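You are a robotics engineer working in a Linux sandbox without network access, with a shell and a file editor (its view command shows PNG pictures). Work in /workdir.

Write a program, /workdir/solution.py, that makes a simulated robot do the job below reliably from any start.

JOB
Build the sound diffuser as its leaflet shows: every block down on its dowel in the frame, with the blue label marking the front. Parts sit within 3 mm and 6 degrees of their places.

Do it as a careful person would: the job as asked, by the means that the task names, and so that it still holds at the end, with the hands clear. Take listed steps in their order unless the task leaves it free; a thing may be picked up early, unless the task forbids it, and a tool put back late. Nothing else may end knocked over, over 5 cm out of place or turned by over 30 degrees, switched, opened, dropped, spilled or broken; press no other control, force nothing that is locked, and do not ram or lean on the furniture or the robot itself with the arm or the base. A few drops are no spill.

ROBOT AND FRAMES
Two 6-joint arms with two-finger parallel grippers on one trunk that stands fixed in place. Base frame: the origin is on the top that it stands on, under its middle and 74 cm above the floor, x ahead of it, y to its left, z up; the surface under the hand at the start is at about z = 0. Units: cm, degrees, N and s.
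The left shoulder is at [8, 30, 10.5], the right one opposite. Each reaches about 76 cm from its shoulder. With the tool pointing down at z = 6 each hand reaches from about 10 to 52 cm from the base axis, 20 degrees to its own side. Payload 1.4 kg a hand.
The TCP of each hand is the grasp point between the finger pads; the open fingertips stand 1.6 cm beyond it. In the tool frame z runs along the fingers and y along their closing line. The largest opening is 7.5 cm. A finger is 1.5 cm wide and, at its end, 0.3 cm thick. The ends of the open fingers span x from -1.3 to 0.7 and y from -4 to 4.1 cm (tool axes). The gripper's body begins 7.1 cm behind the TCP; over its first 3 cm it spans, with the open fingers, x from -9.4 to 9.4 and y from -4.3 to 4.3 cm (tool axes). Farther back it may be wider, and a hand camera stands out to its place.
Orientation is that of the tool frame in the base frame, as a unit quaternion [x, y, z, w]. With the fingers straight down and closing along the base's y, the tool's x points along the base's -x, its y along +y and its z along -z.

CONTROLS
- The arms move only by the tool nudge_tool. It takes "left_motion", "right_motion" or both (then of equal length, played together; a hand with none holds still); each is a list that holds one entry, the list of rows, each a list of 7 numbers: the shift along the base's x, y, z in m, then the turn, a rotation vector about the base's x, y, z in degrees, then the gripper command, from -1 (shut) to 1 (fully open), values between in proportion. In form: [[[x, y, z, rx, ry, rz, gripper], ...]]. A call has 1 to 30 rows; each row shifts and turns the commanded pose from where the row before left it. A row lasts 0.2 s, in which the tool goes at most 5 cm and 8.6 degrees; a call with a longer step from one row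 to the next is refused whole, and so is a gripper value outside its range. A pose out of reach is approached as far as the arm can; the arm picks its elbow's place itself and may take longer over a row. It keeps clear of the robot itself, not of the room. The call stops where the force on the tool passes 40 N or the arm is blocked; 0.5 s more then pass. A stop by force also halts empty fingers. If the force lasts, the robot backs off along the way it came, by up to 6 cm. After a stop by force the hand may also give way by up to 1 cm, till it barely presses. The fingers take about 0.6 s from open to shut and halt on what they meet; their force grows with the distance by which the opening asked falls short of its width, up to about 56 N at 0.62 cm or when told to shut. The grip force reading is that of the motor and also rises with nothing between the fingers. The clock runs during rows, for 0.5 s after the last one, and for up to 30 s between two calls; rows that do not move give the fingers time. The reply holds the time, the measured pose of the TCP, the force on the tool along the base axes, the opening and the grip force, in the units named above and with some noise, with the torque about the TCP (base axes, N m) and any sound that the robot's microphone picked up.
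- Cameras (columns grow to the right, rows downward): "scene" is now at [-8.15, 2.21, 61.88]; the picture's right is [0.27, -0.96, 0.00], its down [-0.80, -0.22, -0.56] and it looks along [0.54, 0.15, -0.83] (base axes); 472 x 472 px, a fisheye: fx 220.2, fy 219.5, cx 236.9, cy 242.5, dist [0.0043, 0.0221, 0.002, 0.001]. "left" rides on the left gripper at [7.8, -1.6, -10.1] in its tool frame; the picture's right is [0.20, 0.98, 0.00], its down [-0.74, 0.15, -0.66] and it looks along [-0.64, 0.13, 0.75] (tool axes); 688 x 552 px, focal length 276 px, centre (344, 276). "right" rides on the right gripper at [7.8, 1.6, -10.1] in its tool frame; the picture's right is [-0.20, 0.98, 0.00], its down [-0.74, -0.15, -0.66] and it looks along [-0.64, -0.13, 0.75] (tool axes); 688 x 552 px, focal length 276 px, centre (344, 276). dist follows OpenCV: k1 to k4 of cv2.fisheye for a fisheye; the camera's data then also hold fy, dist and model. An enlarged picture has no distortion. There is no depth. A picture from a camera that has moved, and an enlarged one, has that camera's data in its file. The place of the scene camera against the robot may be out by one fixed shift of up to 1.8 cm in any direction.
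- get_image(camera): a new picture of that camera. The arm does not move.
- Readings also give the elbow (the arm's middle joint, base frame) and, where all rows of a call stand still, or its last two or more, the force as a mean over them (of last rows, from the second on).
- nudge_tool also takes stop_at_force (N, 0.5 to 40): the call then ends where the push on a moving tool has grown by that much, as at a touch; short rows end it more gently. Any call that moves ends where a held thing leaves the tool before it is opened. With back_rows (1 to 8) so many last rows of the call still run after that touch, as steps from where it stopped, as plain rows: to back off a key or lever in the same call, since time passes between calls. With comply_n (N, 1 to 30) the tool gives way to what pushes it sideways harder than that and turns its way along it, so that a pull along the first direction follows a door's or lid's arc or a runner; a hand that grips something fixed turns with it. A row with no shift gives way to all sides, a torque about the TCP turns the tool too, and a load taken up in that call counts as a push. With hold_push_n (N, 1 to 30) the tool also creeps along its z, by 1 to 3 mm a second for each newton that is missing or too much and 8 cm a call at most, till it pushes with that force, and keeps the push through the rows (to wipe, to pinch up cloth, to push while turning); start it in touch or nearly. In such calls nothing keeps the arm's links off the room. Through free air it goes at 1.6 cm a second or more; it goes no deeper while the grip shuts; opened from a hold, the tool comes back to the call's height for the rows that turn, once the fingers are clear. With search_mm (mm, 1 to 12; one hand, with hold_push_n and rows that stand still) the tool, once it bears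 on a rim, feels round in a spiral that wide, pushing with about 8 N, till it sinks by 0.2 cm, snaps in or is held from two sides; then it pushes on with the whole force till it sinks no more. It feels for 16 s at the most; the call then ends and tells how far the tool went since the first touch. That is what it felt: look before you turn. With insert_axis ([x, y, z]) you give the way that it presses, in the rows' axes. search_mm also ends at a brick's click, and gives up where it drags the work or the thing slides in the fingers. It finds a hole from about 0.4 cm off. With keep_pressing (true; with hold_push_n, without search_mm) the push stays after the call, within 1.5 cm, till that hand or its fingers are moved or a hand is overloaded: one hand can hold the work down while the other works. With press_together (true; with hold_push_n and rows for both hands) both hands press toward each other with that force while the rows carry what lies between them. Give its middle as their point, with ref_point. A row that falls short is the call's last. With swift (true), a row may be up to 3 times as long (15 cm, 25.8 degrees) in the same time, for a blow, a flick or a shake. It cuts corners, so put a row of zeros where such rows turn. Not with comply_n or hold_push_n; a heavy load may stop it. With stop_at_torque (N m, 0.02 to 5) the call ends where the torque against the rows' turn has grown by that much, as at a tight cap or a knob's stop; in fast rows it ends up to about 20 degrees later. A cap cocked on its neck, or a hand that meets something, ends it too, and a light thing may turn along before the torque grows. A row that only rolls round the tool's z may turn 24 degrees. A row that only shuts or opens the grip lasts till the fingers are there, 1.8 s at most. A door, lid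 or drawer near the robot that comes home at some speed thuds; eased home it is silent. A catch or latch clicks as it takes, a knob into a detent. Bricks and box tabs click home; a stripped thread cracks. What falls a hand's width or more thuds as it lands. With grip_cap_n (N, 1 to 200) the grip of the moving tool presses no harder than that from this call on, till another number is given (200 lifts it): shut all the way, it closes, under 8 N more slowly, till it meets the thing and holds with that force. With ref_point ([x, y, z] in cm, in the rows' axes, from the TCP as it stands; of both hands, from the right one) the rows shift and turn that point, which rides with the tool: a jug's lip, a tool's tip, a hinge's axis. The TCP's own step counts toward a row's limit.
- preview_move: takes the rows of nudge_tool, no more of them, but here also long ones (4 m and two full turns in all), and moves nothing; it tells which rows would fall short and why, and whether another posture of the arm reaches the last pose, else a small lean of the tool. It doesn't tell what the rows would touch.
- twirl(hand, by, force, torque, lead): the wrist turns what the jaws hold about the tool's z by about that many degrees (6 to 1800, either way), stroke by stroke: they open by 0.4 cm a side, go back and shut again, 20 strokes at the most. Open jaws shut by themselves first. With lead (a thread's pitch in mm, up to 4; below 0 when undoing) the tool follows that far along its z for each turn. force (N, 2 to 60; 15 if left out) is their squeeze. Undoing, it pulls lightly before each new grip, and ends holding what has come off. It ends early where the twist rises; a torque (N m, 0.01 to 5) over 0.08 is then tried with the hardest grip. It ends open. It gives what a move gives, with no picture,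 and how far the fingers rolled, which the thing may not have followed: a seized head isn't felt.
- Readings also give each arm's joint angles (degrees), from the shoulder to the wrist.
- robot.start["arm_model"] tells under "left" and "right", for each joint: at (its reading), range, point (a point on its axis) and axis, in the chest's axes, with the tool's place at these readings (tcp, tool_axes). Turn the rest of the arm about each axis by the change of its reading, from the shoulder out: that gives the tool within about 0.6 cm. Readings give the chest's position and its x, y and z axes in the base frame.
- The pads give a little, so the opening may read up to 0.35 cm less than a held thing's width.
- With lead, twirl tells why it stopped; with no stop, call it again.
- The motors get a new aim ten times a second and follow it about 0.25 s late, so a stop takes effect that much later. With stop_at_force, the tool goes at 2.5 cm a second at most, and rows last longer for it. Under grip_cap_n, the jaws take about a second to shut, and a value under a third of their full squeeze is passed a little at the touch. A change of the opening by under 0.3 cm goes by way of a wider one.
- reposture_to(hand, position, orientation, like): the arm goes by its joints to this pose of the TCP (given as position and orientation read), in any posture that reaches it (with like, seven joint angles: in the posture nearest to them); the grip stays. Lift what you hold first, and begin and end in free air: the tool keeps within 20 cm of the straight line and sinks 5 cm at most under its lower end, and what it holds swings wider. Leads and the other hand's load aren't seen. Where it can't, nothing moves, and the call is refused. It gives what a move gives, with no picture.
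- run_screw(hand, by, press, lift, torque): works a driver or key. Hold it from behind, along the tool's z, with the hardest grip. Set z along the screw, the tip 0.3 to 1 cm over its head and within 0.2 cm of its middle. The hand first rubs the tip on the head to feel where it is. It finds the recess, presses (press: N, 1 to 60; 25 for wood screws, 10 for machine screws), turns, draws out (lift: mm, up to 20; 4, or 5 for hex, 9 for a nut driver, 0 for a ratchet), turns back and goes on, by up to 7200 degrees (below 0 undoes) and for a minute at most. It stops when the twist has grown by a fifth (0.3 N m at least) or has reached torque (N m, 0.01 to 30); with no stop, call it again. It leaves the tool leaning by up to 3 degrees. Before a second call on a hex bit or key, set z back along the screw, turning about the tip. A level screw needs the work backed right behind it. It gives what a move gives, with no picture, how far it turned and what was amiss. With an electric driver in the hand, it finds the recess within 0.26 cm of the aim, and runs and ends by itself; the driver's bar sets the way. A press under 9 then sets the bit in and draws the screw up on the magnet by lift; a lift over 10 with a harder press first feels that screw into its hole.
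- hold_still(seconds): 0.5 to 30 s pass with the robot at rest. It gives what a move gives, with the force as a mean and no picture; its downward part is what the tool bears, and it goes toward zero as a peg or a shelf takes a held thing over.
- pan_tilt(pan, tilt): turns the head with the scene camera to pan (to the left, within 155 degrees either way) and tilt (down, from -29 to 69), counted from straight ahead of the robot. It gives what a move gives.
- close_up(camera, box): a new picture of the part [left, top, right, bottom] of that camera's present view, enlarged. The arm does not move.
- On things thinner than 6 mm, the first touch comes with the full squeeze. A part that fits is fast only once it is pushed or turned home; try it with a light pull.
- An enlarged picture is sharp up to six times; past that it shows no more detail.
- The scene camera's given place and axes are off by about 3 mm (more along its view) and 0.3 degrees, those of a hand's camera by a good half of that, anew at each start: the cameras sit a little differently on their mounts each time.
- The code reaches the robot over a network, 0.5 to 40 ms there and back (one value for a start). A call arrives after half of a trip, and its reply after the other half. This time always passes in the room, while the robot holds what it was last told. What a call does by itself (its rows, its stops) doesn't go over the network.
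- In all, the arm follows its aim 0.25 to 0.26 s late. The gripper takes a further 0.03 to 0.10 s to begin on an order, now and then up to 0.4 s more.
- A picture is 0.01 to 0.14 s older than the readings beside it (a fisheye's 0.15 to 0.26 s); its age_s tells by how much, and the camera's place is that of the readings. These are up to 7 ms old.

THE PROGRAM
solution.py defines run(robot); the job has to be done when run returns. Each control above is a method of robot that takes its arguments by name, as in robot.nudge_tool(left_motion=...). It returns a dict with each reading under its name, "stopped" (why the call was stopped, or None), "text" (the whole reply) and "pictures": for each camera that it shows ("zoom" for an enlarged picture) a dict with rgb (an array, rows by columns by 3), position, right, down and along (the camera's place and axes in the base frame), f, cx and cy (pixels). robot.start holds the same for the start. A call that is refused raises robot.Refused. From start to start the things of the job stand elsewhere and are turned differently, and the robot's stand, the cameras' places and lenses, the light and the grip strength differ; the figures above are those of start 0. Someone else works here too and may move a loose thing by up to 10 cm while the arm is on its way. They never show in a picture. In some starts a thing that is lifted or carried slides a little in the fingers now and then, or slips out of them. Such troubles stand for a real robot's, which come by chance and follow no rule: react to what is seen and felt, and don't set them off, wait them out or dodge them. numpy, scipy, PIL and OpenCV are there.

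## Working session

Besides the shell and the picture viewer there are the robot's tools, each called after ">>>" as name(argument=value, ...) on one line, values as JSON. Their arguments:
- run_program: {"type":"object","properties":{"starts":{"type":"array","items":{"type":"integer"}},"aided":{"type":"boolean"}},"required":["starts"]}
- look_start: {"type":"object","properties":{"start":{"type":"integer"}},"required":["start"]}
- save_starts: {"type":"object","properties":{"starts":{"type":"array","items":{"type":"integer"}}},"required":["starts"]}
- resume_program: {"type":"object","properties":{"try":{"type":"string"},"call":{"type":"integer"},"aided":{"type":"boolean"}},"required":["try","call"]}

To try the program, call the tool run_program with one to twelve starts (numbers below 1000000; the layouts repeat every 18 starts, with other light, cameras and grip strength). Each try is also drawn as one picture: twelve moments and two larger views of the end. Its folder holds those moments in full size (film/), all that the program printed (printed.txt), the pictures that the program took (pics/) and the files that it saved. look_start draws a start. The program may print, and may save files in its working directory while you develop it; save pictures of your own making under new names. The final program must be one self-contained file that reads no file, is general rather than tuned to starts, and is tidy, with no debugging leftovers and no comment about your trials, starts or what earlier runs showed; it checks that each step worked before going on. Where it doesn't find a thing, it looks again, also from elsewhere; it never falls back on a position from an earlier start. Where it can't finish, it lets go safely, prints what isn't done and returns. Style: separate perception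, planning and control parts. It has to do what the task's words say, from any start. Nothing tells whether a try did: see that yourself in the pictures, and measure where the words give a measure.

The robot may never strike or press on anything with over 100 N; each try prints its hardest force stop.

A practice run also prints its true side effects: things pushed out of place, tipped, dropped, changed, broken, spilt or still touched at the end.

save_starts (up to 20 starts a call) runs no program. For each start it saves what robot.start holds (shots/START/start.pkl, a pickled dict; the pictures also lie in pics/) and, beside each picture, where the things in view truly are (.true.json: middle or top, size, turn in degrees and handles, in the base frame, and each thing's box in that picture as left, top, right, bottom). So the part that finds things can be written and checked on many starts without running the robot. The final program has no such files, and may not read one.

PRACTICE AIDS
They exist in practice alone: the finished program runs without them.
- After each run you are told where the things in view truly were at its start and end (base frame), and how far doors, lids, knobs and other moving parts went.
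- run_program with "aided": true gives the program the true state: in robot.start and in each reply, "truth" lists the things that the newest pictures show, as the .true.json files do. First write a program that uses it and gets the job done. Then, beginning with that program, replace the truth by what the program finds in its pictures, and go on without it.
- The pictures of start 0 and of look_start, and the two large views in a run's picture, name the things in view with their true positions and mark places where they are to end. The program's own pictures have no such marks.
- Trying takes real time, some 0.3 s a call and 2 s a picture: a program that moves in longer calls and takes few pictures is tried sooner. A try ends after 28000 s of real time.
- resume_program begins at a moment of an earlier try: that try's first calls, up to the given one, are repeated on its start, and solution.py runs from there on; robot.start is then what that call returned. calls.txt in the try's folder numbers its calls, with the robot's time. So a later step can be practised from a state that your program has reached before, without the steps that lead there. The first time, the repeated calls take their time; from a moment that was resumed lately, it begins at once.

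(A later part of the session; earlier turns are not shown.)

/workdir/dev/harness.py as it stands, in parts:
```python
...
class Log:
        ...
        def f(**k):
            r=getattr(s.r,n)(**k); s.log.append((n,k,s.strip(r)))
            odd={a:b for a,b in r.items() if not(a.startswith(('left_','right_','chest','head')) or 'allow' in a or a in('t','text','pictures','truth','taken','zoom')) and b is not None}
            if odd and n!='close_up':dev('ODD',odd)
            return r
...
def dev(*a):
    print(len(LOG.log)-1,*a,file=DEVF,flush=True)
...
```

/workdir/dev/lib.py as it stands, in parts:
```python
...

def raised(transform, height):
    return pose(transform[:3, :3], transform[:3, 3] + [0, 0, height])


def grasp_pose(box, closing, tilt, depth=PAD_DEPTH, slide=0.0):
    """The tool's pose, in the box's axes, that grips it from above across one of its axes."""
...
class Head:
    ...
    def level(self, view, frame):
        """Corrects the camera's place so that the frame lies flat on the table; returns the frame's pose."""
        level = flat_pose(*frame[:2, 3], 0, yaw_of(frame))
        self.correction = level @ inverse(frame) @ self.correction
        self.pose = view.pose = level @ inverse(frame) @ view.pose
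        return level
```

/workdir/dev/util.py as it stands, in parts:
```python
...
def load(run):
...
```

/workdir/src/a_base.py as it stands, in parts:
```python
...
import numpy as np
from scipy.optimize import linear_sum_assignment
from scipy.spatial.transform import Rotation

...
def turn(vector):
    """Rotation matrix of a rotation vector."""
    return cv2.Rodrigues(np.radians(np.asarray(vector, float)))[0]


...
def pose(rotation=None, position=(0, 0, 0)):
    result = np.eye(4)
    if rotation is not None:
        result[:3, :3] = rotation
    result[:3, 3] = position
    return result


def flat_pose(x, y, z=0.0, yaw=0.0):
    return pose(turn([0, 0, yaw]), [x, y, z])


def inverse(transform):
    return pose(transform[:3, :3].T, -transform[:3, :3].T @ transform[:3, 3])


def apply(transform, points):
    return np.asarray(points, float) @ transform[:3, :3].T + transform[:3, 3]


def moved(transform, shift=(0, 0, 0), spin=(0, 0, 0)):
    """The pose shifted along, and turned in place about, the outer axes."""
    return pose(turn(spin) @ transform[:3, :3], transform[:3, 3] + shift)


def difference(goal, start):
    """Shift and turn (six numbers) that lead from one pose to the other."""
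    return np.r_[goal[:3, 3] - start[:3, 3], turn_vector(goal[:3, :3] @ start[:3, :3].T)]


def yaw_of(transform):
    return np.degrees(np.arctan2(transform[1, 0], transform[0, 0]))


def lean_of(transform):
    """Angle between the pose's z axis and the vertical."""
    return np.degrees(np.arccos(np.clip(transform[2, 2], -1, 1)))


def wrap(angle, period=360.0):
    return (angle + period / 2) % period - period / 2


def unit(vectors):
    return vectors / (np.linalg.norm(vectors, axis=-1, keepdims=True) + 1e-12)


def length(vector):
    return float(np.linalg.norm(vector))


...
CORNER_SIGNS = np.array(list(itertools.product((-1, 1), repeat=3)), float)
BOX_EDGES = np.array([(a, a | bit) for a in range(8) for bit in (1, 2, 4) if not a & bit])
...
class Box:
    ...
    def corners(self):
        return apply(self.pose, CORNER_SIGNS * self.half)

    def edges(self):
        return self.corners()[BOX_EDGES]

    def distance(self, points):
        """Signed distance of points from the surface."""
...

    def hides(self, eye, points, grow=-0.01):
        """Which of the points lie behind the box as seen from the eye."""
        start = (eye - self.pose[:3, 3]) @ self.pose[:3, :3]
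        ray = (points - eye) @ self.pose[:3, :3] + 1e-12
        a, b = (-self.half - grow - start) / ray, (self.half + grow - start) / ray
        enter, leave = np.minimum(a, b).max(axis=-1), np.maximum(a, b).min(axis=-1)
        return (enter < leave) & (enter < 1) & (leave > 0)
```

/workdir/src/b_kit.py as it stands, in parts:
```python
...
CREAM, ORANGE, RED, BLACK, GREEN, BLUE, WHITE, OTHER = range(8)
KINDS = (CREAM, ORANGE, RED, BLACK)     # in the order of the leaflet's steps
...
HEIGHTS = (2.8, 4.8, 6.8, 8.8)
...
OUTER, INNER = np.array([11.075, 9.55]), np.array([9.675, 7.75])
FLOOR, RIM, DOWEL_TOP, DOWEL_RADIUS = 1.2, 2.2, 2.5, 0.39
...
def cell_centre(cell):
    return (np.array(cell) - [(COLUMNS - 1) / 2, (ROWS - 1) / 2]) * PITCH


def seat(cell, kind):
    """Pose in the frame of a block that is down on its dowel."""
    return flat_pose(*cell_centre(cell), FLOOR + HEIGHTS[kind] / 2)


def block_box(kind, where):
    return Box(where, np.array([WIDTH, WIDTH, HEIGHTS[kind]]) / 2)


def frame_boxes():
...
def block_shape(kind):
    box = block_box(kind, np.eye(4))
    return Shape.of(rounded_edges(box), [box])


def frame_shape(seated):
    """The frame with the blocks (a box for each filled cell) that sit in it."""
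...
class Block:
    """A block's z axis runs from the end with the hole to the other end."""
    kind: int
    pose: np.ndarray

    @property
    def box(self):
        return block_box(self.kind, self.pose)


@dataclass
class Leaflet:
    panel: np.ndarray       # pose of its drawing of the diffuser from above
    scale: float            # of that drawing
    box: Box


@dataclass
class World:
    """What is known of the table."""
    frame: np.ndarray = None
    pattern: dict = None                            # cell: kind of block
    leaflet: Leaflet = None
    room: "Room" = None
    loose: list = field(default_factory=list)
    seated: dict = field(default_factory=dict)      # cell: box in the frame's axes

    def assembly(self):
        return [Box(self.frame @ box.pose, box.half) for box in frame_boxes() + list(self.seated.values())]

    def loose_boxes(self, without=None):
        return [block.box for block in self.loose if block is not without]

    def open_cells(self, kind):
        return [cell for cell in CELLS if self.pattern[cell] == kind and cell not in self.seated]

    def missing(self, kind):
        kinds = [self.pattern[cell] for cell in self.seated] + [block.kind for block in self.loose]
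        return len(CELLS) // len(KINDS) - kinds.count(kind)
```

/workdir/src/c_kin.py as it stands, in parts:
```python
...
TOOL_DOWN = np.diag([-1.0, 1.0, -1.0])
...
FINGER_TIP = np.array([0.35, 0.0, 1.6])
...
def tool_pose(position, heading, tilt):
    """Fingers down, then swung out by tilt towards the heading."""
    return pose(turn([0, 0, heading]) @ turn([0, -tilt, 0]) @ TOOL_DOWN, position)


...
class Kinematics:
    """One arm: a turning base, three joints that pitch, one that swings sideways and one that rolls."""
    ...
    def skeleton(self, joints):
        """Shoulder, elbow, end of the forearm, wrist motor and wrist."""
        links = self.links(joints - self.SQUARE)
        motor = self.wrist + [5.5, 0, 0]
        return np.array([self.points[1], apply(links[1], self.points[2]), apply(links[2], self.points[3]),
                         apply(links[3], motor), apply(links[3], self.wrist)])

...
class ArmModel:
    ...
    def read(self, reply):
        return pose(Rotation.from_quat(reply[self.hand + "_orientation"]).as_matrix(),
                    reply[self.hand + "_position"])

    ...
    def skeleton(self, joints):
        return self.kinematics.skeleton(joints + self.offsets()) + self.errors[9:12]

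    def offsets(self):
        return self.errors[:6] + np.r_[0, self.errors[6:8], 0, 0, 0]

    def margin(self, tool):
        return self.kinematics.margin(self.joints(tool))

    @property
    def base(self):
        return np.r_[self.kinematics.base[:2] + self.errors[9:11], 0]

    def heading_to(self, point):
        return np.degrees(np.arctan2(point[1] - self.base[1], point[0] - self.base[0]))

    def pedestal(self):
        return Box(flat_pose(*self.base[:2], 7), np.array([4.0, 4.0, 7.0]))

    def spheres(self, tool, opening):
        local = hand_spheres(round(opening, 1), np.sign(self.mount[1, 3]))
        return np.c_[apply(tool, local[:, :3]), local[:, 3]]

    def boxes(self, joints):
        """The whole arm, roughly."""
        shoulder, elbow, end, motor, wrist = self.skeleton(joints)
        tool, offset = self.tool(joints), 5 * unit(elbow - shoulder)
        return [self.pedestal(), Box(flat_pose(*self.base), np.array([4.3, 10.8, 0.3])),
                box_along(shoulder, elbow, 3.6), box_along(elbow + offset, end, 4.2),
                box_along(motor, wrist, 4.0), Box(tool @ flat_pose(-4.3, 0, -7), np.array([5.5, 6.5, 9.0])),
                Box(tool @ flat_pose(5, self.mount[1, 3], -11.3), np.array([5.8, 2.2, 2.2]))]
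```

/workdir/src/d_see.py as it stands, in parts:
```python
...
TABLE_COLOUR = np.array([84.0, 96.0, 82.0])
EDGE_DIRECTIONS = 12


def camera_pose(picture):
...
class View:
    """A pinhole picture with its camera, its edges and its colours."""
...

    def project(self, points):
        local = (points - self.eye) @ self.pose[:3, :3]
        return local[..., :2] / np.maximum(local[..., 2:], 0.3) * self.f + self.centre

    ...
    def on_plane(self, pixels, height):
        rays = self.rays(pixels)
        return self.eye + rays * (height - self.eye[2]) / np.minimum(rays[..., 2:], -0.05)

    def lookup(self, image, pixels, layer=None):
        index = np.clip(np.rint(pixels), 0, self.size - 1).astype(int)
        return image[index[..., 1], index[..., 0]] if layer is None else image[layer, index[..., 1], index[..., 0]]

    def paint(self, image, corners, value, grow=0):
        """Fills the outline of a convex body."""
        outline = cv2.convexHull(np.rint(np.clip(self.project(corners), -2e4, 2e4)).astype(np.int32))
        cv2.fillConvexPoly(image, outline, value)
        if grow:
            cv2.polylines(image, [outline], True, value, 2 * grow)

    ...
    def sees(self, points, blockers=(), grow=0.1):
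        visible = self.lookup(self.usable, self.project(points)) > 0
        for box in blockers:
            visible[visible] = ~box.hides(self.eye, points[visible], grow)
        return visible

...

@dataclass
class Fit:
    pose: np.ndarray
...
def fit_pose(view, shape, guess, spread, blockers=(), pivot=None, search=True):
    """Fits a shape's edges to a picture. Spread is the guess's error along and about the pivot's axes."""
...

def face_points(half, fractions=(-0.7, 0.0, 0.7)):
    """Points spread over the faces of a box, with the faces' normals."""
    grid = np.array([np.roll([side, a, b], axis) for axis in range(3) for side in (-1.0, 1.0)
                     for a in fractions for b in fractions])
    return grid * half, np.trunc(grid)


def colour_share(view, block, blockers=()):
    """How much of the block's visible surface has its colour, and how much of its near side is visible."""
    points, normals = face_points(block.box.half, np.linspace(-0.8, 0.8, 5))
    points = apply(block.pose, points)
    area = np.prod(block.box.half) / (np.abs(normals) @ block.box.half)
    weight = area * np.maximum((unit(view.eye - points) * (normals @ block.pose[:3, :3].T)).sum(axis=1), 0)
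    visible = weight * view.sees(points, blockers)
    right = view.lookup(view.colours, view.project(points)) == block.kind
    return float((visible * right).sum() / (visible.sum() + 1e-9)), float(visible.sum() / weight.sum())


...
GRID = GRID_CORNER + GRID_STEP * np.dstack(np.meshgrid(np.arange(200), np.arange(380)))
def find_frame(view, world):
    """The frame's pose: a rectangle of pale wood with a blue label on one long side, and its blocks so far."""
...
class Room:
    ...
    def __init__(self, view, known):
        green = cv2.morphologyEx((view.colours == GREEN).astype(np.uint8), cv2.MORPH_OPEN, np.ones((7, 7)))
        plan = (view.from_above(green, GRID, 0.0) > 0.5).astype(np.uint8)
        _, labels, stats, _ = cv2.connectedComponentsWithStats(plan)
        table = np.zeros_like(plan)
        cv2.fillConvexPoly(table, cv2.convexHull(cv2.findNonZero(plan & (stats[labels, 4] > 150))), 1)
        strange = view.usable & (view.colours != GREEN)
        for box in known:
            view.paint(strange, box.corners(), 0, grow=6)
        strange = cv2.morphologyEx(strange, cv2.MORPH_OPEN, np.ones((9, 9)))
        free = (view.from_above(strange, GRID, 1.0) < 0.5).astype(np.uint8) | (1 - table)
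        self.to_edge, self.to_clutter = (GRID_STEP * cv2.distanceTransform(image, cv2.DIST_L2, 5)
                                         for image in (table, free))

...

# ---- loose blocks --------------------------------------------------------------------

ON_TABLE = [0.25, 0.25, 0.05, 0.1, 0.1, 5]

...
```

```bash
cd /workdir && python3 - <<'E'
s=open('src/a_base.py').read()
s=s.replace('''    def edges(self):
        return self.corners()[BOX_EDGES]

''','''    def surface(self, count=4):
        """Points spread over the faces, up to their edges."""
        return apply(self.pose, face_points(np.linspace(-1, 1, count))[0] * self.half)

''')
a=s.index('    def hides(self')
s=s[:a]+'''    def entry(self, eye, rays, grow=0.0):
        """At what multiple of its length each ray enters the box (infinity if never), and across which axis."""
        start = (eye - self.pose[:3, 3]) @ self.pose[:3, :3]
        rays = rays @ self.pose[:3, :3] + 1e-12
        a, b = (-self.half - grow - start) / rays, (self.half + grow - start) / rays
        near = np.minimum(a, b)
        enter, leave = near.max(axis=-1), np.maximum(a, b).min(axis=-1)
        return np.where((enter < leave) & (leave > 0), enter, np.inf), near.argmax(axis=-1)

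    def hides(self, eye, points, grow=-0.01):
        """Which of the points lie behind the box as seen from the eye."""
        return self.entry(eye, points - eye, grow)[0] < 1

    def gap(self, others):
        """The least distance from the other boxes; below zero where they overlap."""
        points = self.surface(7)
        near = [box for box in others if box.distance(self.pose[:3, 3]) < length(self.half) + 5]
        return min([5.0] + [min(box.distance(points).min(), self.distance(box.corners()).min()) for box in near])
'''
s=s.replace('''@dataclass
class Box:''','''def face_points(fractions):
    """Points on the faces of the cube from -1 to 1, with the faces' normals."""
    pairs = np.array(list(itertools.product(fractions, repeat=2)))
    points, normals = ([np.roll(np.c_[np.full(len(pairs), side), flat], axis, axis=1)
                        for axis in range(3) for side in (-1.0, 1.0)] for flat in (pairs, 0 * pairs))
    return np.vstack(points), np.vstack(normals)


@dataclass
class Box:''')
s=s.replace('''def difference(''','''def raised(transform, height):
    return pose(transform[:3, :3], transform[:3, 3] + [0, 0, height])


def difference(''')
s=s.replace('''def yaw_of(''','''def alike(a, b, distance, angle):
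    error = difference(a, b)
    return length(error[:3]) < distance and length(error[3:]) < angle


def yaw_of(''')
s=s.replace("from scipy.optimize import linear_sum_assignment\n","")
open('src/a_base.py','w').write(s)

s=open('src/b_kit.py').read()
s=s.replace('''    kind: int
    pose: np.ndarray

    @property
    def box(self):
        return block_box(self.kind, self.pose)
''','''    kind: int
    pose: np.ndarray
    ends_known: bool = True     # False while the hole might as well be at the other end

    @property
    def box(self):
        return block_box(self.kind, self.pose)

    @property
    def middle(self):
        return self.pose[:3, 3]

    @property
    def upright(self):
        return lean_of(self.pose) < 12

    @property
    def on_table(self):
        """Whether it rests on the table with one of its faces."""
        return np.sort(self.box.corners()[:, 2])[3] < 0.6

    def reversed(self):
        return replace(self, pose=self.pose @ pose(turn([180, 0, 0])))
''')
s=s.replace('''    def loose_boxes(self''','''    def dowels(self):
        return [Box(self.frame @ flat_pose(*cell_centre(cell)), np.array([0.33, 0.33, DOWEL_TOP]))
                for cell in CELLS if cell not in self.seated]

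    def boxes(self, without=None):
        return self.assembly() + self.loose_boxes(without)

    def on_frame(self, block):
        return bool((np.abs(apply(inverse(self.frame), block.box.surface())[:, :2]) < INNER + 0.8).all(axis=1).any())

    def in_work_area(self, points):
        return ((self.room.distances(points)[0] > 1.5) & (self.leaflet.box.distance(points) > 0.5) & (points[:, 0] > 0)
                & (np.linalg.norm(points - self.frame[:3, 3], axis=1) < 60))

    def fill(self, cell):
        self.seated[cell] = block_box(self.pattern[cell], seat(cell, self.pattern[cell]))

    def loose_boxes(self''')
open('src/b_kit.py','w').write(s)

s=open('src/d_see.py').read()
s=s.replace('''    points, normals = face_points(block.box.half, np.linspace(-0.8, 0.8, 5))
    points = apply(block.pose, points)
''','''    points, normals = face_points(np.linspace(-0.8, 0.8, 5))
    points = apply(block.pose, points * block.box.half)
''')
a=s.index('def face_points');b=s.index('def colour_share');s=s[:a]+s[b:]
s=s.replace('''    def project(self, points):''','''    def reduced(self, factor):
        """The same view with fewer pixels."""
        if factor > 0.8:
            return self
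        rgb, usable = (cv2.resize(image, None, fx=factor, fy=factor, interpolation=cv2.INTER_AREA)
                       for image in (self.rgb, self.usable))
        cx, cy = factor * (self.centre + 0.5)
        return View({"rgb": rgb, "f": factor * self.f, "cx": cx, "cy": cy, "covered": usable}, self.pose, self.gain)

    def project(self, points):''')
a=s.index('ON_TABLE = ')
s=s[:a]+'''ON_TABLE = np.array([0.25, 0.25, 0.05, 0.1, 0.1, 5])     # error of a guess at a block that rests flat on the table
ANYHOW = np.array([0.4, 0.4, 0.4, 5, 5, 5])              # and at one that may rest in any way


class Backdrop:
    """How the known things appear in a view, so that a search can heed what they hide and what they explain."""

    def __init__(self, view, world):
        self.view = view
        self.depth = np.full(view.usable.shape, np.inf, np.float32)
        self.kinds, faces = np.full_like(view.usable, OTHER), np.zeros_like(view.usable)
        kinds = [OTHER] * len(frame_boxes()) + [world.pattern[cell] for cell in world.seated]
        for number, (box, kind) in enumerate(zip(world.boxes(), kinds + [block.kind for block in world.loose])):
            covered = np.zeros_like(faces)
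            view.paint(covered, box.corners(), 1)
            pixels = np.argwhere(covered)
            depth, axis = box.entry(view.eye, unit(view.rays(pixels[:, ::-1])))
            nearer = depth < self.depth[tuple(pixels.T)]
            where = tuple(pixels[nearer].T)
            self.depth[where], self.kinds[where], faces[where] = depth[nearer], kind, 1 + 3 * number + axis[nearer]
        self.novelty = np.where(cv2.morphologyEx(faces, cv2.MORPH_GRADIENT, np.ones((5, 5))) > 0, 0.35, 1.0)

    def unexplained(self, kind, width):
        """Pixels amid patches of a block's colour that no known block accounts for."""
        known = cv2.dilate((self.kinds == kind).astype(np.uint8), np.ones((3, 3)))
        patches = ((self.view.colours == kind) & (self.view.usable > known)).astype(np.float32)
        return np.argwhere(cv2.blur(patches, (width, width)) > 0.2)[:, ::-1]

    def shows(self, points, pixels):
        distance = np.linalg.norm(points - self.view.eye, axis=-1)
        return self.view.lookup(self.view.usable, pixels) * (distance < self.view.lookup(self.depth, pixels) + 0.5)

    def score(self, kind, rotations, centres):
        """How well a block matches the edges and colours in each of these poses."""
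        view, half, axes = self.view, block_box(kind, None).half, rotations.transpose(0, 2, 1)
        points, normals = face_points((-0.6, 0.6))
        towards = (unit(view.eye - centres)[:, None] @ rotations)[:, 0]
        points = centres[:, None] + (points * half) @ axes
        pixels = view.project(points)
        weight = np.maximum(towards @ normals.T, 0)
        shown = weight * self.shows(points, pixels)
        colour = (shown * (view.lookup(view.colours, pixels) == kind)).sum(axis=1) / (shown + 0.1 * weight).sum(axis=1)
        likely = colour > 0.45
        ends = (centres[likely, None] + (CORNER_SIGNS * half) @ axes[likely])[:, BOX_EDGES]
        points = ends[:, :, :1] + (ends[:, :, 1:] - ends[:, :, :1]) * np.array([0.15, 0.38, 0.62, 0.85])[:, None]
        pixels = view.project(points)
        run = pixels[:, :, -1] - pixels[:, :, 0]
        layer = np.rint(np.arctan2(run[..., 1], run[..., 0]) * EDGE_DIRECTIONS / np.pi).astype(int) % EDGE_DIRECTIONS
        facing = (towards[likely, None] * CORNER_SIGNS[BOX_EDGES].mean(axis=1)).max(axis=2) > 0
        shown = facing[..., None] * self.shows(points, pixels)
        edges = shown * view.lookup(view.edge_layers, pixels, layer[..., None]) * view.lookup(self.novelty, pixels)
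        scores = np.zeros(len(centres))
        scores[likely] = colour[likely] * edges.sum(axis=(1, 2)) / (shown.sum(axis=(1, 2)) + 4)
        return scores


def distinct_guesses(scores, rotations, centres, count, distance):
    chosen = []
    for index in np.argsort(-scores)[:3000]:
        if scores[index] < 0.08 or len(chosen) == count:
            break
        if not chosen or np.linalg.norm(centres[chosen] - centres[index], axis=1).min() > distance:
            chosen.append(index)
    return [pose(rotations[index], centres[index]) for index in chosen]


def guess_standing(backdrop, world, kind):
    """The likeliest poses of further blocks of one kind that stand on the table."""
    view = backdrop.view
    stride = max(2, round(view.f / view.eye[2] / 3.5))
    pixels = backdrop.unexplained(kind, 9 * stride)
    places = view.on_plane(pixels[(pixels % stride == 0).all(axis=1)], HEIGHTS[kind] / 2)
    places = places[world.in_work_area(places)]
    rotations = [np.tile(turn([0, 0, yaw]), (len(places), 1, 1)) for yaw in range(0, 90, 9)]
    scores = np.concatenate([backdrop.score(kind, part, places) for part in rotations])
    return distinct_guesses(scores, np.concatenate(rotations), np.tile(places, (len(rotations), 1)),
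                            2 * world.missing(kind) + 3, 1.2)


def random_attitudes(random, count):
    """Attitudes of a fallen block: mostly with a face or an edge level."""
    pitch = np.choose(random.integers(4, size=count), [0, 90, *np.degrees(np.arccos(random.random((2, count))))])
    roll = random.uniform(-45, 45, count) * (random.random(count) < 0.4)
    return Rotation.from_euler("ZYZ", np.c_[random.uniform(0, 360, count), pitch, roll], degrees=True).as_matrix()


def guess_fallen(backdrops, world, kind, random):
    """The likeliest poses of a block that lies in any way: random poses, bred from a coarse view to a fine one."""
    view, half = backdrops[0].view, block_box(kind, None).half
    pixels = backdrops[0].unexplained(kind, 9)
    places = view.on_plane(pixels, 2.0)
    pixels = pixels[world.in_work_area(places) & (world.room.distances(view.on_plane(pixels, 1.0))[1] > 1)]
    if not len(pixels):
        return []
    count = int(np.clip(100 * len(pixels), 40000, 160000))
    rotations, pixels = random_attitudes(random, count), random.choice(pixels, count) + random.random((count, 2)) - 0.5
    highest = max(box.corners()[:, 2].max() for box in world.assembly()) + 0.3
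    heights = np.abs(rotations[:, 2]) @ half + np.maximum(random.uniform(-0.4, 1, count), 0) * highest
    centres = view.on_plane(pixels, heights[:, None])
    scores = np.concatenate([backdrops[0].score(kind, rotations[first:first + 10000], centres[first:first + 10000])
                             for first in range(0, count, 10000)])
    best = np.argsort(-scores)[:160]
    rotations, centres = rotations[best], centres[best]
    for backdrop, step in zip([backdrops[0]] * 2 + [backdrops[1]] * 4, (1.0, 0.7, 0.7, 0.5, 0.35, 0.25)):
        changes = step * random.normal(size=(50, 6)) * [0.3, 0.3, 0.3, 6, 6, 6] * (np.arange(50) > 0)[:, None]
        rotations = (Rotation.from_rotvec(changes[:, 3:], degrees=True).as_matrix() @ rotations[:, None])
        centres = centres[:, None] + changes[:, :3]
        scores = backdrop.score(kind, rotations.reshape(-1, 3, 3), centres.reshape(-1, 3)).reshape(len(best), -1)
        fittest = np.arange(len(best)), scores.argmax(axis=1)
        rotations, centres, scores = rotations[fittest], centres[fittest], scores[fittest]
    return distinct_guesses(scores, rotations, centres, 16, 0.7)


def judge_block(view, guess, spread, blockers):
    """The block fitted near a guess, and how well the picture bears it out (0 to 1)."""
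    fit = fit_pose(view, block_shape(guess.kind), guess.pose, spread, blockers)
    block = replace(guess, pose=fit.pose)
    colour, _ = colour_share(view, block, blockers)
    return block, fit.support * min(1.0, colour / 0.85) * fit.count / (fit.count + 8)


def brought_to_rest(view, block, world):
    """The block shifted along the line of sight till it just touches what is under it; None if it can't rest."""
    supports, ray = world.boxes() + world.dowels() + [world.leaflet.box], block.middle - view.eye
    for part in sorted(np.linspace(-0.07, 0.07, 57), key=abs):
        shifted = replace(block, pose=pose(block.pose[:3, :3], block.middle + part * ray))
        if -0.2 < min(shifted.box.gap(supports), shifted.box.corners()[:, 2].min()) < 0.05:
            return shifted
    return None


def add_blocks(world, found, needed):
    for block, quality in sorted(found, key=lambda f: -f[1]):
        if quality > needed and world.missing(block.kind) > 0 and block.box.gap(world.boxes()) > -0.4 and all(
                length(block.middle - box.pose[:3, 3]) > 2 for box in world.boxes()[len(frame_boxes()):]):
            world.loose.append(block if block.pose[2, 2] > 0 else block.reversed())
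            world.loose[-1].q = quality  # DEV


def find_standing_blocks(view, world):
    """Adds the blocks that the world lacks and that stand on the table, the clearest first."""
    for needed in (0.72, 0.65, 0.6):
        lacking = [kind for kind in KINDS if world.missing(kind) > 0]
        if not lacking:
            return
        backdrop = Backdrop(view, world)
        add_blocks(world, [judge_block(view, Block(kind, guess), ON_TABLE, world.boxes())
                           for kind in lacking for guess in guess_standing(backdrop, world, kind)], needed)


def find_fallen_blocks(view, world, random):
    """Adds the blocks that the world lacks, however they have come to rest."""
    while True:
        count, found = len(world.loose), []
        lacking = [kind for kind in KINDS if world.missing(kind) > 0]
        if not lacking:
            return
        backdrops = [Backdrop(view.reduced(density * view.eye[2] / view.f), world) for density in (5.5, 11)]
        for kind in lacking:
            for guess in guess_standing(backdrops[1], world, kind):
                block, quality = judge_block(view, Block(kind, guess, False), ON_TABLE, world.boxes())
                found.append((block, quality + 0.05))
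            for guess in guess_fallen(backdrops, world, kind, random):
                block, quality = judge_block(view, Block(kind, guess, False), ANYHOW, world.boxes())
                block = brought_to_rest(view, block, world) if quality > 0.45 else None
                if block:
                    block, quality = judge_block(view, block, ANYHOW * [0.2, 0.2, 0.2, 1, 1, 1], world.boxes())
                    found.append((block, quality - 0.25 * (1 - colour_share(view, block, world.boxes())[1])))
        dev('fallen', [(b.kind, b.middle.round(1).tolist(), round(lean_of(b.pose)), round(q, 2)) for b, q in sorted(found, key=lambda f: -f[1])[:4]])  # DEV
        add_blocks(world, sorted(found, key=lambda f: -f[1]), max([0.6] + [q - 0.1 for _, q in found]))
        if len(world.loose) == count:
            return


def track_frame(view, world):
    """Follows the frame to where it now is. Returns whether it was found."""
    fit = fit_pose(view, frame_shape(world.seated), world.frame, [0.3, 0.3, 0.01, 0.02, 0.02, 1.5], world.loose_boxes())
    frame = fit.pose if fit.support > 0.55 else find_frame(view, world)
    if frame is not None:
        dev('frame', round(fit.support, 2), difference(frame, world.frame)[[0, 1, 5]])  # DEV
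        world.frame = flat_pose(*frame[:2, 3], 0, yaw_of(frame))
    return frame is not None


def is_seated(view, world, cell):
    """Whether the view shows the cell's block down in its place; None if too little of that place is in view."""
    kind = world.pattern[cell]
    block = Block(kind, world.frame @ seat(cell, kind))
    others = [box for box in world.boxes() if length(box.pose[:3, 3] - block.middle) > 0.5]
    top = apply(block.pose, [[x, y, HEIGHTS[kind] / 2] for x in (-1.6, 0, 1.6) for y in (-1.6, 0, 1.6)])
    if view.sees(top, others).mean() < 0.7:
        return None
    seen, quality = judge_block(view, block, [0.04, 0.04, 0.5, 0.2, 0.2, 3], others)
    dev('seat', cell, round(quality, 2), difference(seen.pose, block.pose)[[2, 5]]) if cell in world.seated and (quality < .55 or not alike(seen.pose, block.pose, 0.2, 3)) or cell not in world.seated and quality > .3 else 0  # DEV
    return quality > (0.4 if cell in world.seated else 0.65) and alike(seen.pose, block.pose, 0.35, 5.5)


def track_blocks(view, world):
    """Forgets the blocks that are no longer where they were, and follows those that have shifted a little."""
    for block in list(world.loose):
        others = world.boxes(block)
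        if colour_share(view, block, others)[1] > 0.35:
            seen, quality = judge_block(view, block, ON_TABLE if block.on_table else 0.5 * ANYHOW, others)
            if quality < 0.42:
                dev('lost', block.kind, block.middle, round(quality, 2))  # DEV
                world.loose.remove(block)
            elif block.on_table and quality > 0.6:
                block.pose = seen.pose


def hole_contrast(view, block, end, blockers):
    """How clearly one end (1 or -1) of a block shows a round hole; None if that end is not well in view."""
    face = block.pose @ flat_pose(0, 0, end * HEIGHTS[block.kind] / 2)
    steps = np.linspace(-1.3, 1.3, 53)
    grid = np.dstack([*np.meshgrid(steps, steps), np.zeros((53, 53))])
    points = apply(face, grid)
    if end * unit(view.eye - face[:3, 3]) @ face[:3, 2] < 0.4 or not view.sees(points[12:41:4, 12:41:4], blockers).all():
        return None
    patch = np.log(cv2.GaussianBlur(view.lookup(cv2.blur(view.rgb, (3, 3)), view.project(points)).sum(axis=2) + 10.0,
                                    (0, 0), 1.2))
    gy, gx = np.gradient(patch)
    angles = np.radians(np.arange(0, 360, 15))
    circles = np.array(list(itertools.product(range(22, 31), range(22, 31), range(8, 14))))
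    x, y = (np.rint(circles[:, [axis]] + circles[:, [2]] * part(angles)).astype(int)
            for axis, part in enumerate((np.cos, np.sin)))
    across = np.abs(gx[y, x] * np.cos(angles) + gy[y, x] * np.sin(angles))
    along = np.abs(gy[y, x] * np.cos(angles) - gx[y, x] * np.sin(angles))
    return float(np.max(np.percentile(across - along, 40, axis=1)))


def check_ends(view, block, blockers):
    """The block with its hole at the end where the view shows it to be."""
    top, bottom = (hole_contrast(view, block, end, blockers) for end in (1, -1))
    dev('hole', block.kind, top and round(100 * top, 1), bottom and round(100 * bottom, 1))  # DEV
    if top is not None:
        return replace(block.reversed() if top > HOLE_CONTRAST else block, ends_known=True)
    if bottom is not None and not block.ends_known:
        return replace(block if bottom > HOLE_CONTRAST else block.reversed(), ends_known=True)
    return block
'''
s=s.replace("EDGE_DIRECTIONS = 12\n","EDGE_DIRECTIONS = 12\nHOLE_CONTRAST = 0.02\n")
s=s.replace('''        self.to_edge, self.to_clutter =''','''        self.to_edge, self.to_clutter =''')
s=s.replace('''# ---- loose blocks ----''','''def hiding_places(view, world):
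    """Places where the view shows neither bare table nor a known thing, so that a block may be there."""
    points = np.c_[GRID[::4, ::4].reshape(-1, 2), np.full(GRID[::4, ::4, 0].size, 2.0)]
    bare = view.sees(points) & (view.lookup(view.colours, view.project(points)) == GREEN)
    points = points[~bare & world.in_work_area(points) & (points[:, 0] > 9)]
    return points[np.min([box.distance(points) for box in world.boxes()], axis=0) > 1.8]


# ---- loose blocks ----''')
open('src/d_see.py','w').write(s)

s=open('src/c_kin.py').read()
s=s.replace('''    def spheres(self, tool, opening):''','''    @property
    def parked(self):
        """Joint angles at which the arm is folded up, out of the head's view of the table."""
        return np.array([15.0 * np.sign(self.base[1]), -45.0, 94.0, 5.0, 90.0, 0.0])

    def eye(self, tool):
        return apply(tool, self.mount[:3, 3])

    def own_gap(self, joints, spheres):
        """How much more room than the robot demands the spheres leave to the arm's shoulder and upper arm."""
        links = self.kinematics.links(joints + self.offsets() - Kinematics.SQUARE)
        x, y, _ = self.kinematics.base
        parts = (Box(links[0] @ flat_pose(x + 1.7, y, 7), np.array([3.0, 2.2, 5.6])),
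                 Box(links[1] @ flat_pose(x + 2.0, y, 24), np.array([1.7, 3.4, 13.0])))
        return min(np.min(box.distance(spheres[:, :3] - self.errors[9:12]) - spheres[:, 3]) for box in parts) - 1.6

    def spheres(self, tool, opening):''')
open('src/c_kin.py','w').write(s)
E
cat > src/e_plan.py <<'E'


# ======================================================================================
# Planning
# ======================================================================================

PAD = np.array([0.05, 0.0, 0.8])    # middle of the part of the pads that holds a block
DEPTHS = (1.5, 1.0, 0.65)           # how far below the block's top that point may grip
TILTS = range(-15, 50, 5)
OPENINGS = (6.0, 5.0)               # of the fingers on their way to a block
RELEASE_OPENING = 4.7
APPROACH = 4.5                      # height of the hand above its grasp when it takes aim
RISE = 2.6                          # the part of that way which is straight down
HOVER = 1.6                         # height of a carried block above its neighbours when it takes aim
PUSH_LENGTH = 4.0
MIN_MARGIN = 3.0                    # to the ends of the joints' ranges
MAST = Box(flat_pose(-1, 0, 32), np.array([4.5, 4.5, 32.0]))
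SIDES = np.array([[0.0, 1, 0], [-1, 0, 0], [0, -1, 0], [1, 0, 0]])


def grasp_pose(box, closing, tilt, depth, slide=0.0):
    """The tool's pose, in the box's axes, that grips it from above across one of its axes."""
    up = box.pose[2, :3]
    up = unit(up - closing * (up @ closing))
    rotation = np.c_[np.cross(closing, up), closing, up] @ turn([0, -tilt, 0]) @ TOOL_DOWN
    start = np.array([0, 0, slide])
    point = start + up * (np.min((box.half - start * np.sign(up)) / (np.abs(up) + 1e-6)) - depth)
    return pose(rotation, point - rotation @ PAD)


def levels_around(world, cell):
    """Heights of the edges that a block has to pass on its way down into a cell, the highest first."""
    tops = {round(box.pose[2, 3] + box.half[2], 2) for other, box in world.seated.items()
            if np.abs(np.subtract(other, cell)).max() == 1}
    return sorted(tops | {DOWEL_TOP, RIM}, reverse=True)


@dataclass
class Move:
    """One block taken up and put down by one hand; into a cell, or else onto the table."""
    arm: ArmModel
    block: Block
    grasp: np.ndarray               # the tool in the block's axes
    opening: float
    cost: float
    target: np.ndarray = None       # the block's pose at the end
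    cell: tuple = None


@dataclass
class Push:
    """A block that can't be gripped where it is, slid along by the shut fingers."""
    arm: ArmModel
    block: Block
    start: np.ndarray               # poses of the tool
    end: np.ndarray
    cost: float


def cheapest(moves):
    return min((move for move in moves if move), key=lambda move: move.cost, default=None)


class Space:
    """Tells how well an arm, with what it holds, keeps clear of a set of things."""

    def __init__(self, world, arm, boxes):
        self.arm, self.room = arm, world.room
        self.boxes = boxes + [world.leaflet.box, MAST]
        self.centres = np.array([box.pose[:3, 3] for box in self.boxes])
        self.rotations = np.array([box.pose[:3, :3] for box in self.boxes])
        self.halves = np.array([box.half for box in self.boxes])

    def to_boxes(self, points, chosen=slice(None)):
        beyond = np.abs((points - self.centres[chosen, None]) @ self.rotations[chosen]) - self.halves[chosen, None]
        return np.sqrt((np.maximum(beyond, 0) ** 2).sum(axis=2)) + np.minimum(beyond.max(axis=2), 0)

    def gap(self, spheres):
        """The least distance of the spheres from the things, the walls and the clutter; 4 at the most."""
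        points, radii = spheres[:, :3], spheres[:, 3]
        middle = points.mean(axis=0)
        near = self.to_boxes(middle[None])[:, 0] < np.max(np.linalg.norm(points - middle, axis=1) + radii) + 4
        distances = np.vstack([self.to_boxes(points, near), *self.room.distances(points)])
        return min(4.0, float(np.min(distances - radii)))

    def box_gap(self, box):
        points = box.surface()
        return self.gap(np.c_[points, np.zeros(len(points))])

    def in_sight(self, eye, points):
        """Which of the points no thing hides from an eye."""
        start = (eye - self.centres[:, None]) @ self.rotations
        rays = (points - eye) @ self.rotations + 1e-12
        a, b = (-self.halves[:, None] - start) / rays, (self.halves[:, None] - start) / rays
        enter, leave = np.minimum(a, b).max(axis=2), np.maximum(a, b).min(axis=2)
        return ~((enter < leave) & (enter < 1) & (leave > 0)).any(axis=0)

    def clearance(self, tool, opening, load=None):
        joints = self.arm.joints(tool)
        if joints is None:
            return -9.0
        hand = self.arm.spheres(tool, opening)
        _, _, end, motor, _ = self.arm.skeleton(joints)
        spheres = np.vstack([hand, [[*motor, 5.0], [*end, 5.5]]])
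        gaps = [self.gap(spheres), 3 * np.min(spheres[:, 2] - spheres[:, 3]), 3 * self.arm.own_gap(joints, hand)]
        if load is not None:
            box = Box(tool @ load.pose, load.half)
            gaps += [self.box_gap(box) - 0.3, box.corners()[:, 2].min(), box.gap([self.arm.pedestal()])]
        return float(min(gaps))

    def strain(self, tool, opening, rise=RISE):
        """The cost of working at a pose and straight above it; None if that can't be done."""
        margin = self.arm.margin(raised(tool, rise))
        if margin >= MIN_MARGIN:
            margin = min(margin, self.arm.margin(raised(tool, -0.5)))
        if margin < MIN_MARGIN:
            return None
        gap = self.clearance(tool, opening)
        if gap >= 0:
            gap = min(gap, self.clearance(raised(tool, rise), opening))
        if gap < 0:
            return None
        hidden = 1 - self.in_sight(self.arm.eye(tool), apply(tool, PAD) + [0, 0, 1] + CORNER_SIGNS * [1.4, 1.4, 0.7])
        return 8 / margin + 0.6 / (gap + 0.15) + 2.5 * hidden.mean()

    def lifted(self, tool, height):
        """A pose above this one, leaning outward and shifted as little as the arm's reach allows."""
        offset = (tool[:3, 3] - self.arm.base) * [1, 1, 0]
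        out = unit(offset)
        shift = out * np.interp(length(offset), [12, 20, 40], [0.15, 0, -0.05])
        for lean in range(0, 65, 3):
            above = moved(raised(tool, max(0, height - tool[2, 3])), lean * shift, lean * np.cross(out, [0, 0, 1]))
            if self.arm.margin(above) >= MIN_MARGIN:
                return above
        return tool

    def path(self, start, goal, opening, load=None):
        """Poses that lead from start to goal, no higher than it takes to keep clear; None if none do."""
        ends = np.array([start[:3, 3], goal[:3, 3]])
        at_ends = np.array([self.clearance(tool, opening, load) for tool in (start, goal)])
        best, best_slack = None, -0.8
        for height in (14, 17, 20, 23, 27, 32, 11, 0) if load is None else (0, 8, 11, 14, 17, 20, 23, 27, 32):
            stops = [self.arm.joints(t) for t in (start, self.lifted(start, height), self.lifted(goal, height), goal)]
            if min(self.arm.kinematics.margin(stop) for stop in stops) < -2:
                continue
            poses = [self.arm.tool(joints) for a, b in zip(stops, stops[1:])
                     for joints in np.linspace(a, b, int(np.abs(b - a).max() / 2) + 2)[1:]]
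            slack = np.inf
            for tool in poses:
                wanted = min(1.5, *(at_ends - 0.2 + 0.1 * np.linalg.norm((ends - tool[:3, 3])[:, :2], axis=1)))
                slack = min(slack, self.clearance(tool, opening, load) - wanted)
                if slack < best_slack:
                    break
            if slack >= 0:
                return poses
            if slack > best_slack:
                best, best_slack = poses, slack
        return best


class Planner:
    """Chooses which hand takes which block to where, and how it grips."""

    def __init__(self, world, arms, setbacks=()):
        self.world, self.arms = world, arms
        self.setbacks = list(setbacks)      # (arm, tool pose) where a step went wrong

    def space(self, arm, without=None):
        others = [box for other in self.arms if other is not arm for box in other.boxes(other.parked)]
        return Space(self.world, arm, self.world.boxes(without) + others)

    def without(self, block):
        """A planner for the table as it is once this block has been taken up."""
        loose = [other for other in self.world.loose if other is not block]
        return Planner(replace(self.world, loose=loose), self.arms, self.setbacks)

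    def cost(self, space, tool, opening, rise=RISE):
        strain = space.strain(tool, opening, rise)
        if strain is None:
            return None
        return strain + sum(3.0 for arm, other in self.setbacks if arm is space.arm and alike(tool, other, 2, 20))

    def next_step(self, kind):
        """What to do next for the blocks of one kind, after clearing the frame of strays; None if nothing helps."""
        strays = [block for block in self.world.loose if self.world.on_frame(block)]
        blocks = strays or [block for block in self.world.loose if block.kind == kind]
        fittings = {arm: self.fittings(arm, kind) for arm in self.arms if not strays}
        move = cheapest(move for block in blocks if block.upright for move in self.direct_moves(block, fittings))
        if move and move.cost < 9:
            return move
        step = next(filter(None, (self.relay(block, fittings) for block in blocks)), None)
        if not move and (not step or step.cost > 15):
            step = cheapest([step] + [self.push(block) for block in blocks])
        return step or move or self.make_room(blocks)

    # ---- from the table into the frame ----

    def pick(self, space, block, grasp, depth):
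        """The start of a move, with the better opening of the fingers; None if this grasp can't be made."""
        for opening in OPENINGS:
            cost = self.cost(space, block.pose @ grasp, opening)
            if cost is not None:
                return Move(space.arm, block, grasp, opening, cost + 0.5 * (OPENINGS[0] - opening) + DEPTHS[0] - depth)
        return None

    def fitting_cost(self, space, tool, cell):
        return self.cost(space, tool, RELEASE_OPENING, levels_around(self.world, cell)[0] + HOVER - FLOOR)

    def fittings(self, arm, kind):
        """For each tilt and depth of the grip, the best way (cost, cell, tool pose) to put a block into the frame."""
        space, best = self.space(arm), {}
        for cell, tilt, side in itertools.product(self.world.open_cells(kind), TILTS, SIDES):
            for depth in DEPTHS[::-1]:
                tool = self.world.frame @ seat(cell, kind) @ grasp_pose(block_box(kind, np.eye(4)), side, tilt, depth)
                cost = self.fitting_cost(space, tool, cell)
                if cost is None:
                    break
                cost += ((tilt - 10) / 20) ** 2
                if cost < best.get((tilt, depth), [np.inf])[0]:
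                    best[tilt, depth] = (cost, cell, tool)
        return best

    def direct_moves(self, block, fittings):
        for arm, ways in fittings.items():
            space, least = self.space(arm, block), np.inf
            for (tilt, depth), (cost, cell, tool) in sorted(ways.items(), key=lambda way: way[1][0]):
                for side in SIDES if cost + 1 < least else ():
                    move = self.pick(space, block, grasp_pose(block_box(block.kind, np.eye(4)), side, tilt, depth), depth)
                    if move:
                        least = min(least, move.cost + cost)
                        yield replace(move, cost=move.cost + cost, target=tool @ inverse(move.grasp), cell=cell)

    # ---- onto a better place on the table ----

    def picks(self, arm, block):
        """All sorts of ways to take a block, however it lies; the best first."""
        space, end = self.space(arm, block), HEIGHTS[block.kind] / 2 - 1.4
        slides = (0, end, -end) if end > 0.5 and abs(block.pose[2, 2]) < 0.9 else (0,)
        moves = [self.pick(space, block, grasp_pose(block.box, side, tilt, depth, slide), depth)
                 for side in SIDES if abs(block.pose[2, :3] @ side) < 0.75
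                 for tilt, depth, slide in itertools.product(range(-48, 57, 8), DEPTHS[::2], slides)]
        return sorted(filter(None, moves), key=lambda move: move.cost)

    def free_spots(self, arm, near):
        """Places on the table in easy reach with room around them, the roomiest and nearest first."""
        points = np.c_[GRID[::4, ::4].reshape(-1, 2), np.ones(GRID[::4, ::4, 0].size)]
        points = points[(points[:, 0] > 8) & (np.abs(np.linalg.norm(points - arm.base, axis=1) - 31) < 14)]
        room = np.vstack([self.space(arm).to_boxes(points), *self.world.room.distances(points)]).min(axis=0)
        spots = []
        for index in np.argsort(0.1 * np.linalg.norm(points - near, axis=1) - np.minimum(room, 8)):
            if room[index] > 4.2 and len(spots) < 10 and all(length(points[index, :2] - s) > 5.5 for s in spots):
                spots.append(points[index, :2])
        return spots

    def set_downs(self, picks, upright, spots):
        """Moves that stand a block up, or else lay it on its side: the best for each spot and direction."""
        if not picks:
            return []
        arm, box, rests = picks[0].arm, picks[0].block.box, []
        for pick in picks:
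            closing = pick.grasp[:3, 1]
            for angle in (0, 8, -8, 15, -15) if upright else (90, -90, 75, -75, 105, -105):
                rotation = turn(angle * closing)
                rest = pose(rotation, [0, 0, np.abs(rotation[2]) @ box.half])
                hand = arm.spheres(rest @ pick.grasp, OPENINGS[0])
                if np.min(hand[:, 2] - hand[:, 3]) > 0.1:
                    tilt = 180 - lean_of(rest @ pick.grasp)
                    rests.append((pick.cost + abs(wrap(angle, 90)) / 5 + (tilt / 45) ** 2, pick, rest))
        space, moves = self.space(arm), {}
        for cost, pick, rest in sorted(rests, key=lambda r: r[0])[:14]:
            axis = rest[:3, 0 if upright else 2]
            for (number, spot), yaw in itertools.product(enumerate(spots), range(0, 360, 30)):
                if (number, yaw) not in moves:
                    target = flat_pose(*spot, 0, yaw - np.degrees(np.arctan2(axis[1], axis[0]))) @ rest
                    more = self.cost(space, target @ pick.grasp, OPENINGS[0])
                    if more is not None and space.box_gap(Box(target, box.half)) > 1.2:
                        moves[number, yaw] = replace(pick, cost=cost + more + 0.15 * number, target=target)
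        return sorted(moves.values(), key=lambda move: move.cost)

    def table_moves(self, block, upright, spot_count=10):
        """Moves that take a block to another place on the table, the best first."""
        after, moves = self.without(block), []
        for arm, belief in itertools.product(self.arms, [block] if block.ends_known else [block, block.reversed()]):
            spots = after.free_spots(arm, (block.middle + self.world.frame[:3, 3]) / 2)[:spot_count]
            moves += after.set_downs(after.picks(arm, belief), upright, spots)
        return sorted(moves, key=lambda move: move.cost)

    def relay(self, block, fittings):
        """A move after which the block is one step nearer to going into the frame."""
        after = self.without(block)
        for move in self.table_moves(block, True)[:90:3]:
            if not fittings or any(m.cost < 9 for m in after.direct_moves(Block(block.kind, move.target), fittings)):
                return move
            if not block.upright:
                return move
        if block.upright:
            return None
        lying = self.table_moves(block, False)
        handy = [move for move in lying if move.target[:2, 2] @ unit(move.arm.base - move.target[:3, 3])[:2] > 0.3]
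        onward = (move for move in handy[:12] if after.table_moves(Block(block.kind, move.target), True, 4))
        return next(onward, lying[0] if lying and not block.on_table else None)

    def push(self, block):
        """A push that brings a block to where it has more room and is in better reach."""
        pushes, box = [], block.box
        height = 1.0 if block.on_table else block.middle[2]
        for arm, direction in itertools.product(self.arms, range(0, 360, 20)):
            space, along = self.space(arm, block), turn([0, 0, direction])[:, 0]
            gaps = [space.box_gap(Box(moved(box.pose, part * PUSH_LENGTH * along), box.half)) for part in (0, 0.5, 1)]
            if min(gaps[1:]) < min(gaps[0] - 0.2, 0.5):
                continue
            outcome = abs(length(block.middle + PUSH_LENGTH * along - arm.base) - 30) - gaps[2]
            outcome -= abs(length(block.middle - arm.base) - 30)
            behind = np.max((block.middle - box.corners()) @ along) + 1.1
            tip = np.r_[block.middle[:2], height] - behind * along
            for tilt, lean in itertools.product((-25, -12, 0, 15, 30), (0, 12, -12, 24, -24)):
                rotation = turn(lean * along) @ tool_pose(tip, direction + 180, tilt)[:3, :3]
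                start = pose(rotation, tip - rotation @ FINGER_TIP)
                end = moved(start, (PUSH_LENGTH + 1.1) * along)
                costs = [self.cost(space, tool, 0.0) for tool in (start, end)]
                hand = arm.spheres(start, 0.0)
                if None not in costs and np.min(box.distance(hand[:, :3]) - hand[:, 3]) > 0.25:
                    pushes.append(Push(arm, block, start, end, 12 + outcome + 0.5 * sum(costs)))
        return cheapest(pushes)

    def make_room(self, blocks):
        """A move that takes a neighbour of these blocks out of the way."""
        def distance(block):
            return min(length(block.middle - other.middle) for other in blocks)

        seated = [Block(self.world.pattern[cell], self.world.frame @ box.pose) for cell, box in self.world.seated.items()]
        for others, reach in ((self.world.loose, 20), (seated, 7)):
            for block in sorted((b for b in others if blocks and b not in blocks and distance(b) < reach), key=distance):
                for move in self.table_moves(block, True):
                    if distance(Block(block.kind, move.target)) > reach:
                        return move
        return None

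    # ---- where to look from ----

    def frame_viewpoints(self, arm):
        """A few unlike poses from which the hand's camera sees the frame."""
        space, centre, poses = self.space(arm), self.world.frame[:3, 3], []
        heading, top = arm.heading_to(centre), max(box.corners()[:, 2].max() for box in self.world.assembly())
        for swivel, tilts in ((0, (20, 30, 40)), (50, (10, 20, 30)), (-50, (10, 20, 30)), (0, (0, 5, 10))):
            options = (tool_pose(centre + turn([0, 0, heading]) @ [-back, 0, max(height, top + 5)], heading + swivel, tilt)
                       for back in range(0, 32, 4) for height in (13, 16) for tilt in tilts)
            poses += itertools.islice((tool for tool in options if arm.margin(tool) > 6
                                       and space.clearance(tool, OPENINGS[0]) > 3), 1)
        return poses

    def viewpoint(self, points, random):
        """The arm and pose whose camera sees most of the points from near, and which of them; None if none does."""
        best, most = None, 0.0
        for arm in self.arms:
            space = Space(self.world, arm, self.world.boxes() + [other.pedestal() for other in self.arms])
            for point in random.choice(points, 250):
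                tool = tool_pose([0, 0, 0], arm.heading_to(point) + random.uniform(-115, 115), random.uniform(-35, 45))
                camera = tool @ arm.mount
                tool = moved(tool, point - apply(camera, [0, -0.35, 1] * np.full(3, random.uniform(20, 32))))
                if tool[2, 3] < 13 or arm.margin(tool) < 5 or space.clearance(tool, OPENINGS[0]) < 2.5:
                    continue
                x, y, z = apply(inverse(tool @ arm.mount), points).T
                seen = (np.abs(x) < z) & (y > -0.8 * z) & (y < -0.15 * z) & (z < 38) & space.in_sight(arm.eye(tool), points)
                if np.sum(1 / z[seen]) > most:
                    best, most = (arm, tool, seen), np.sum(1 / z[seen])
        return best
E
```

```text
(no output)
```

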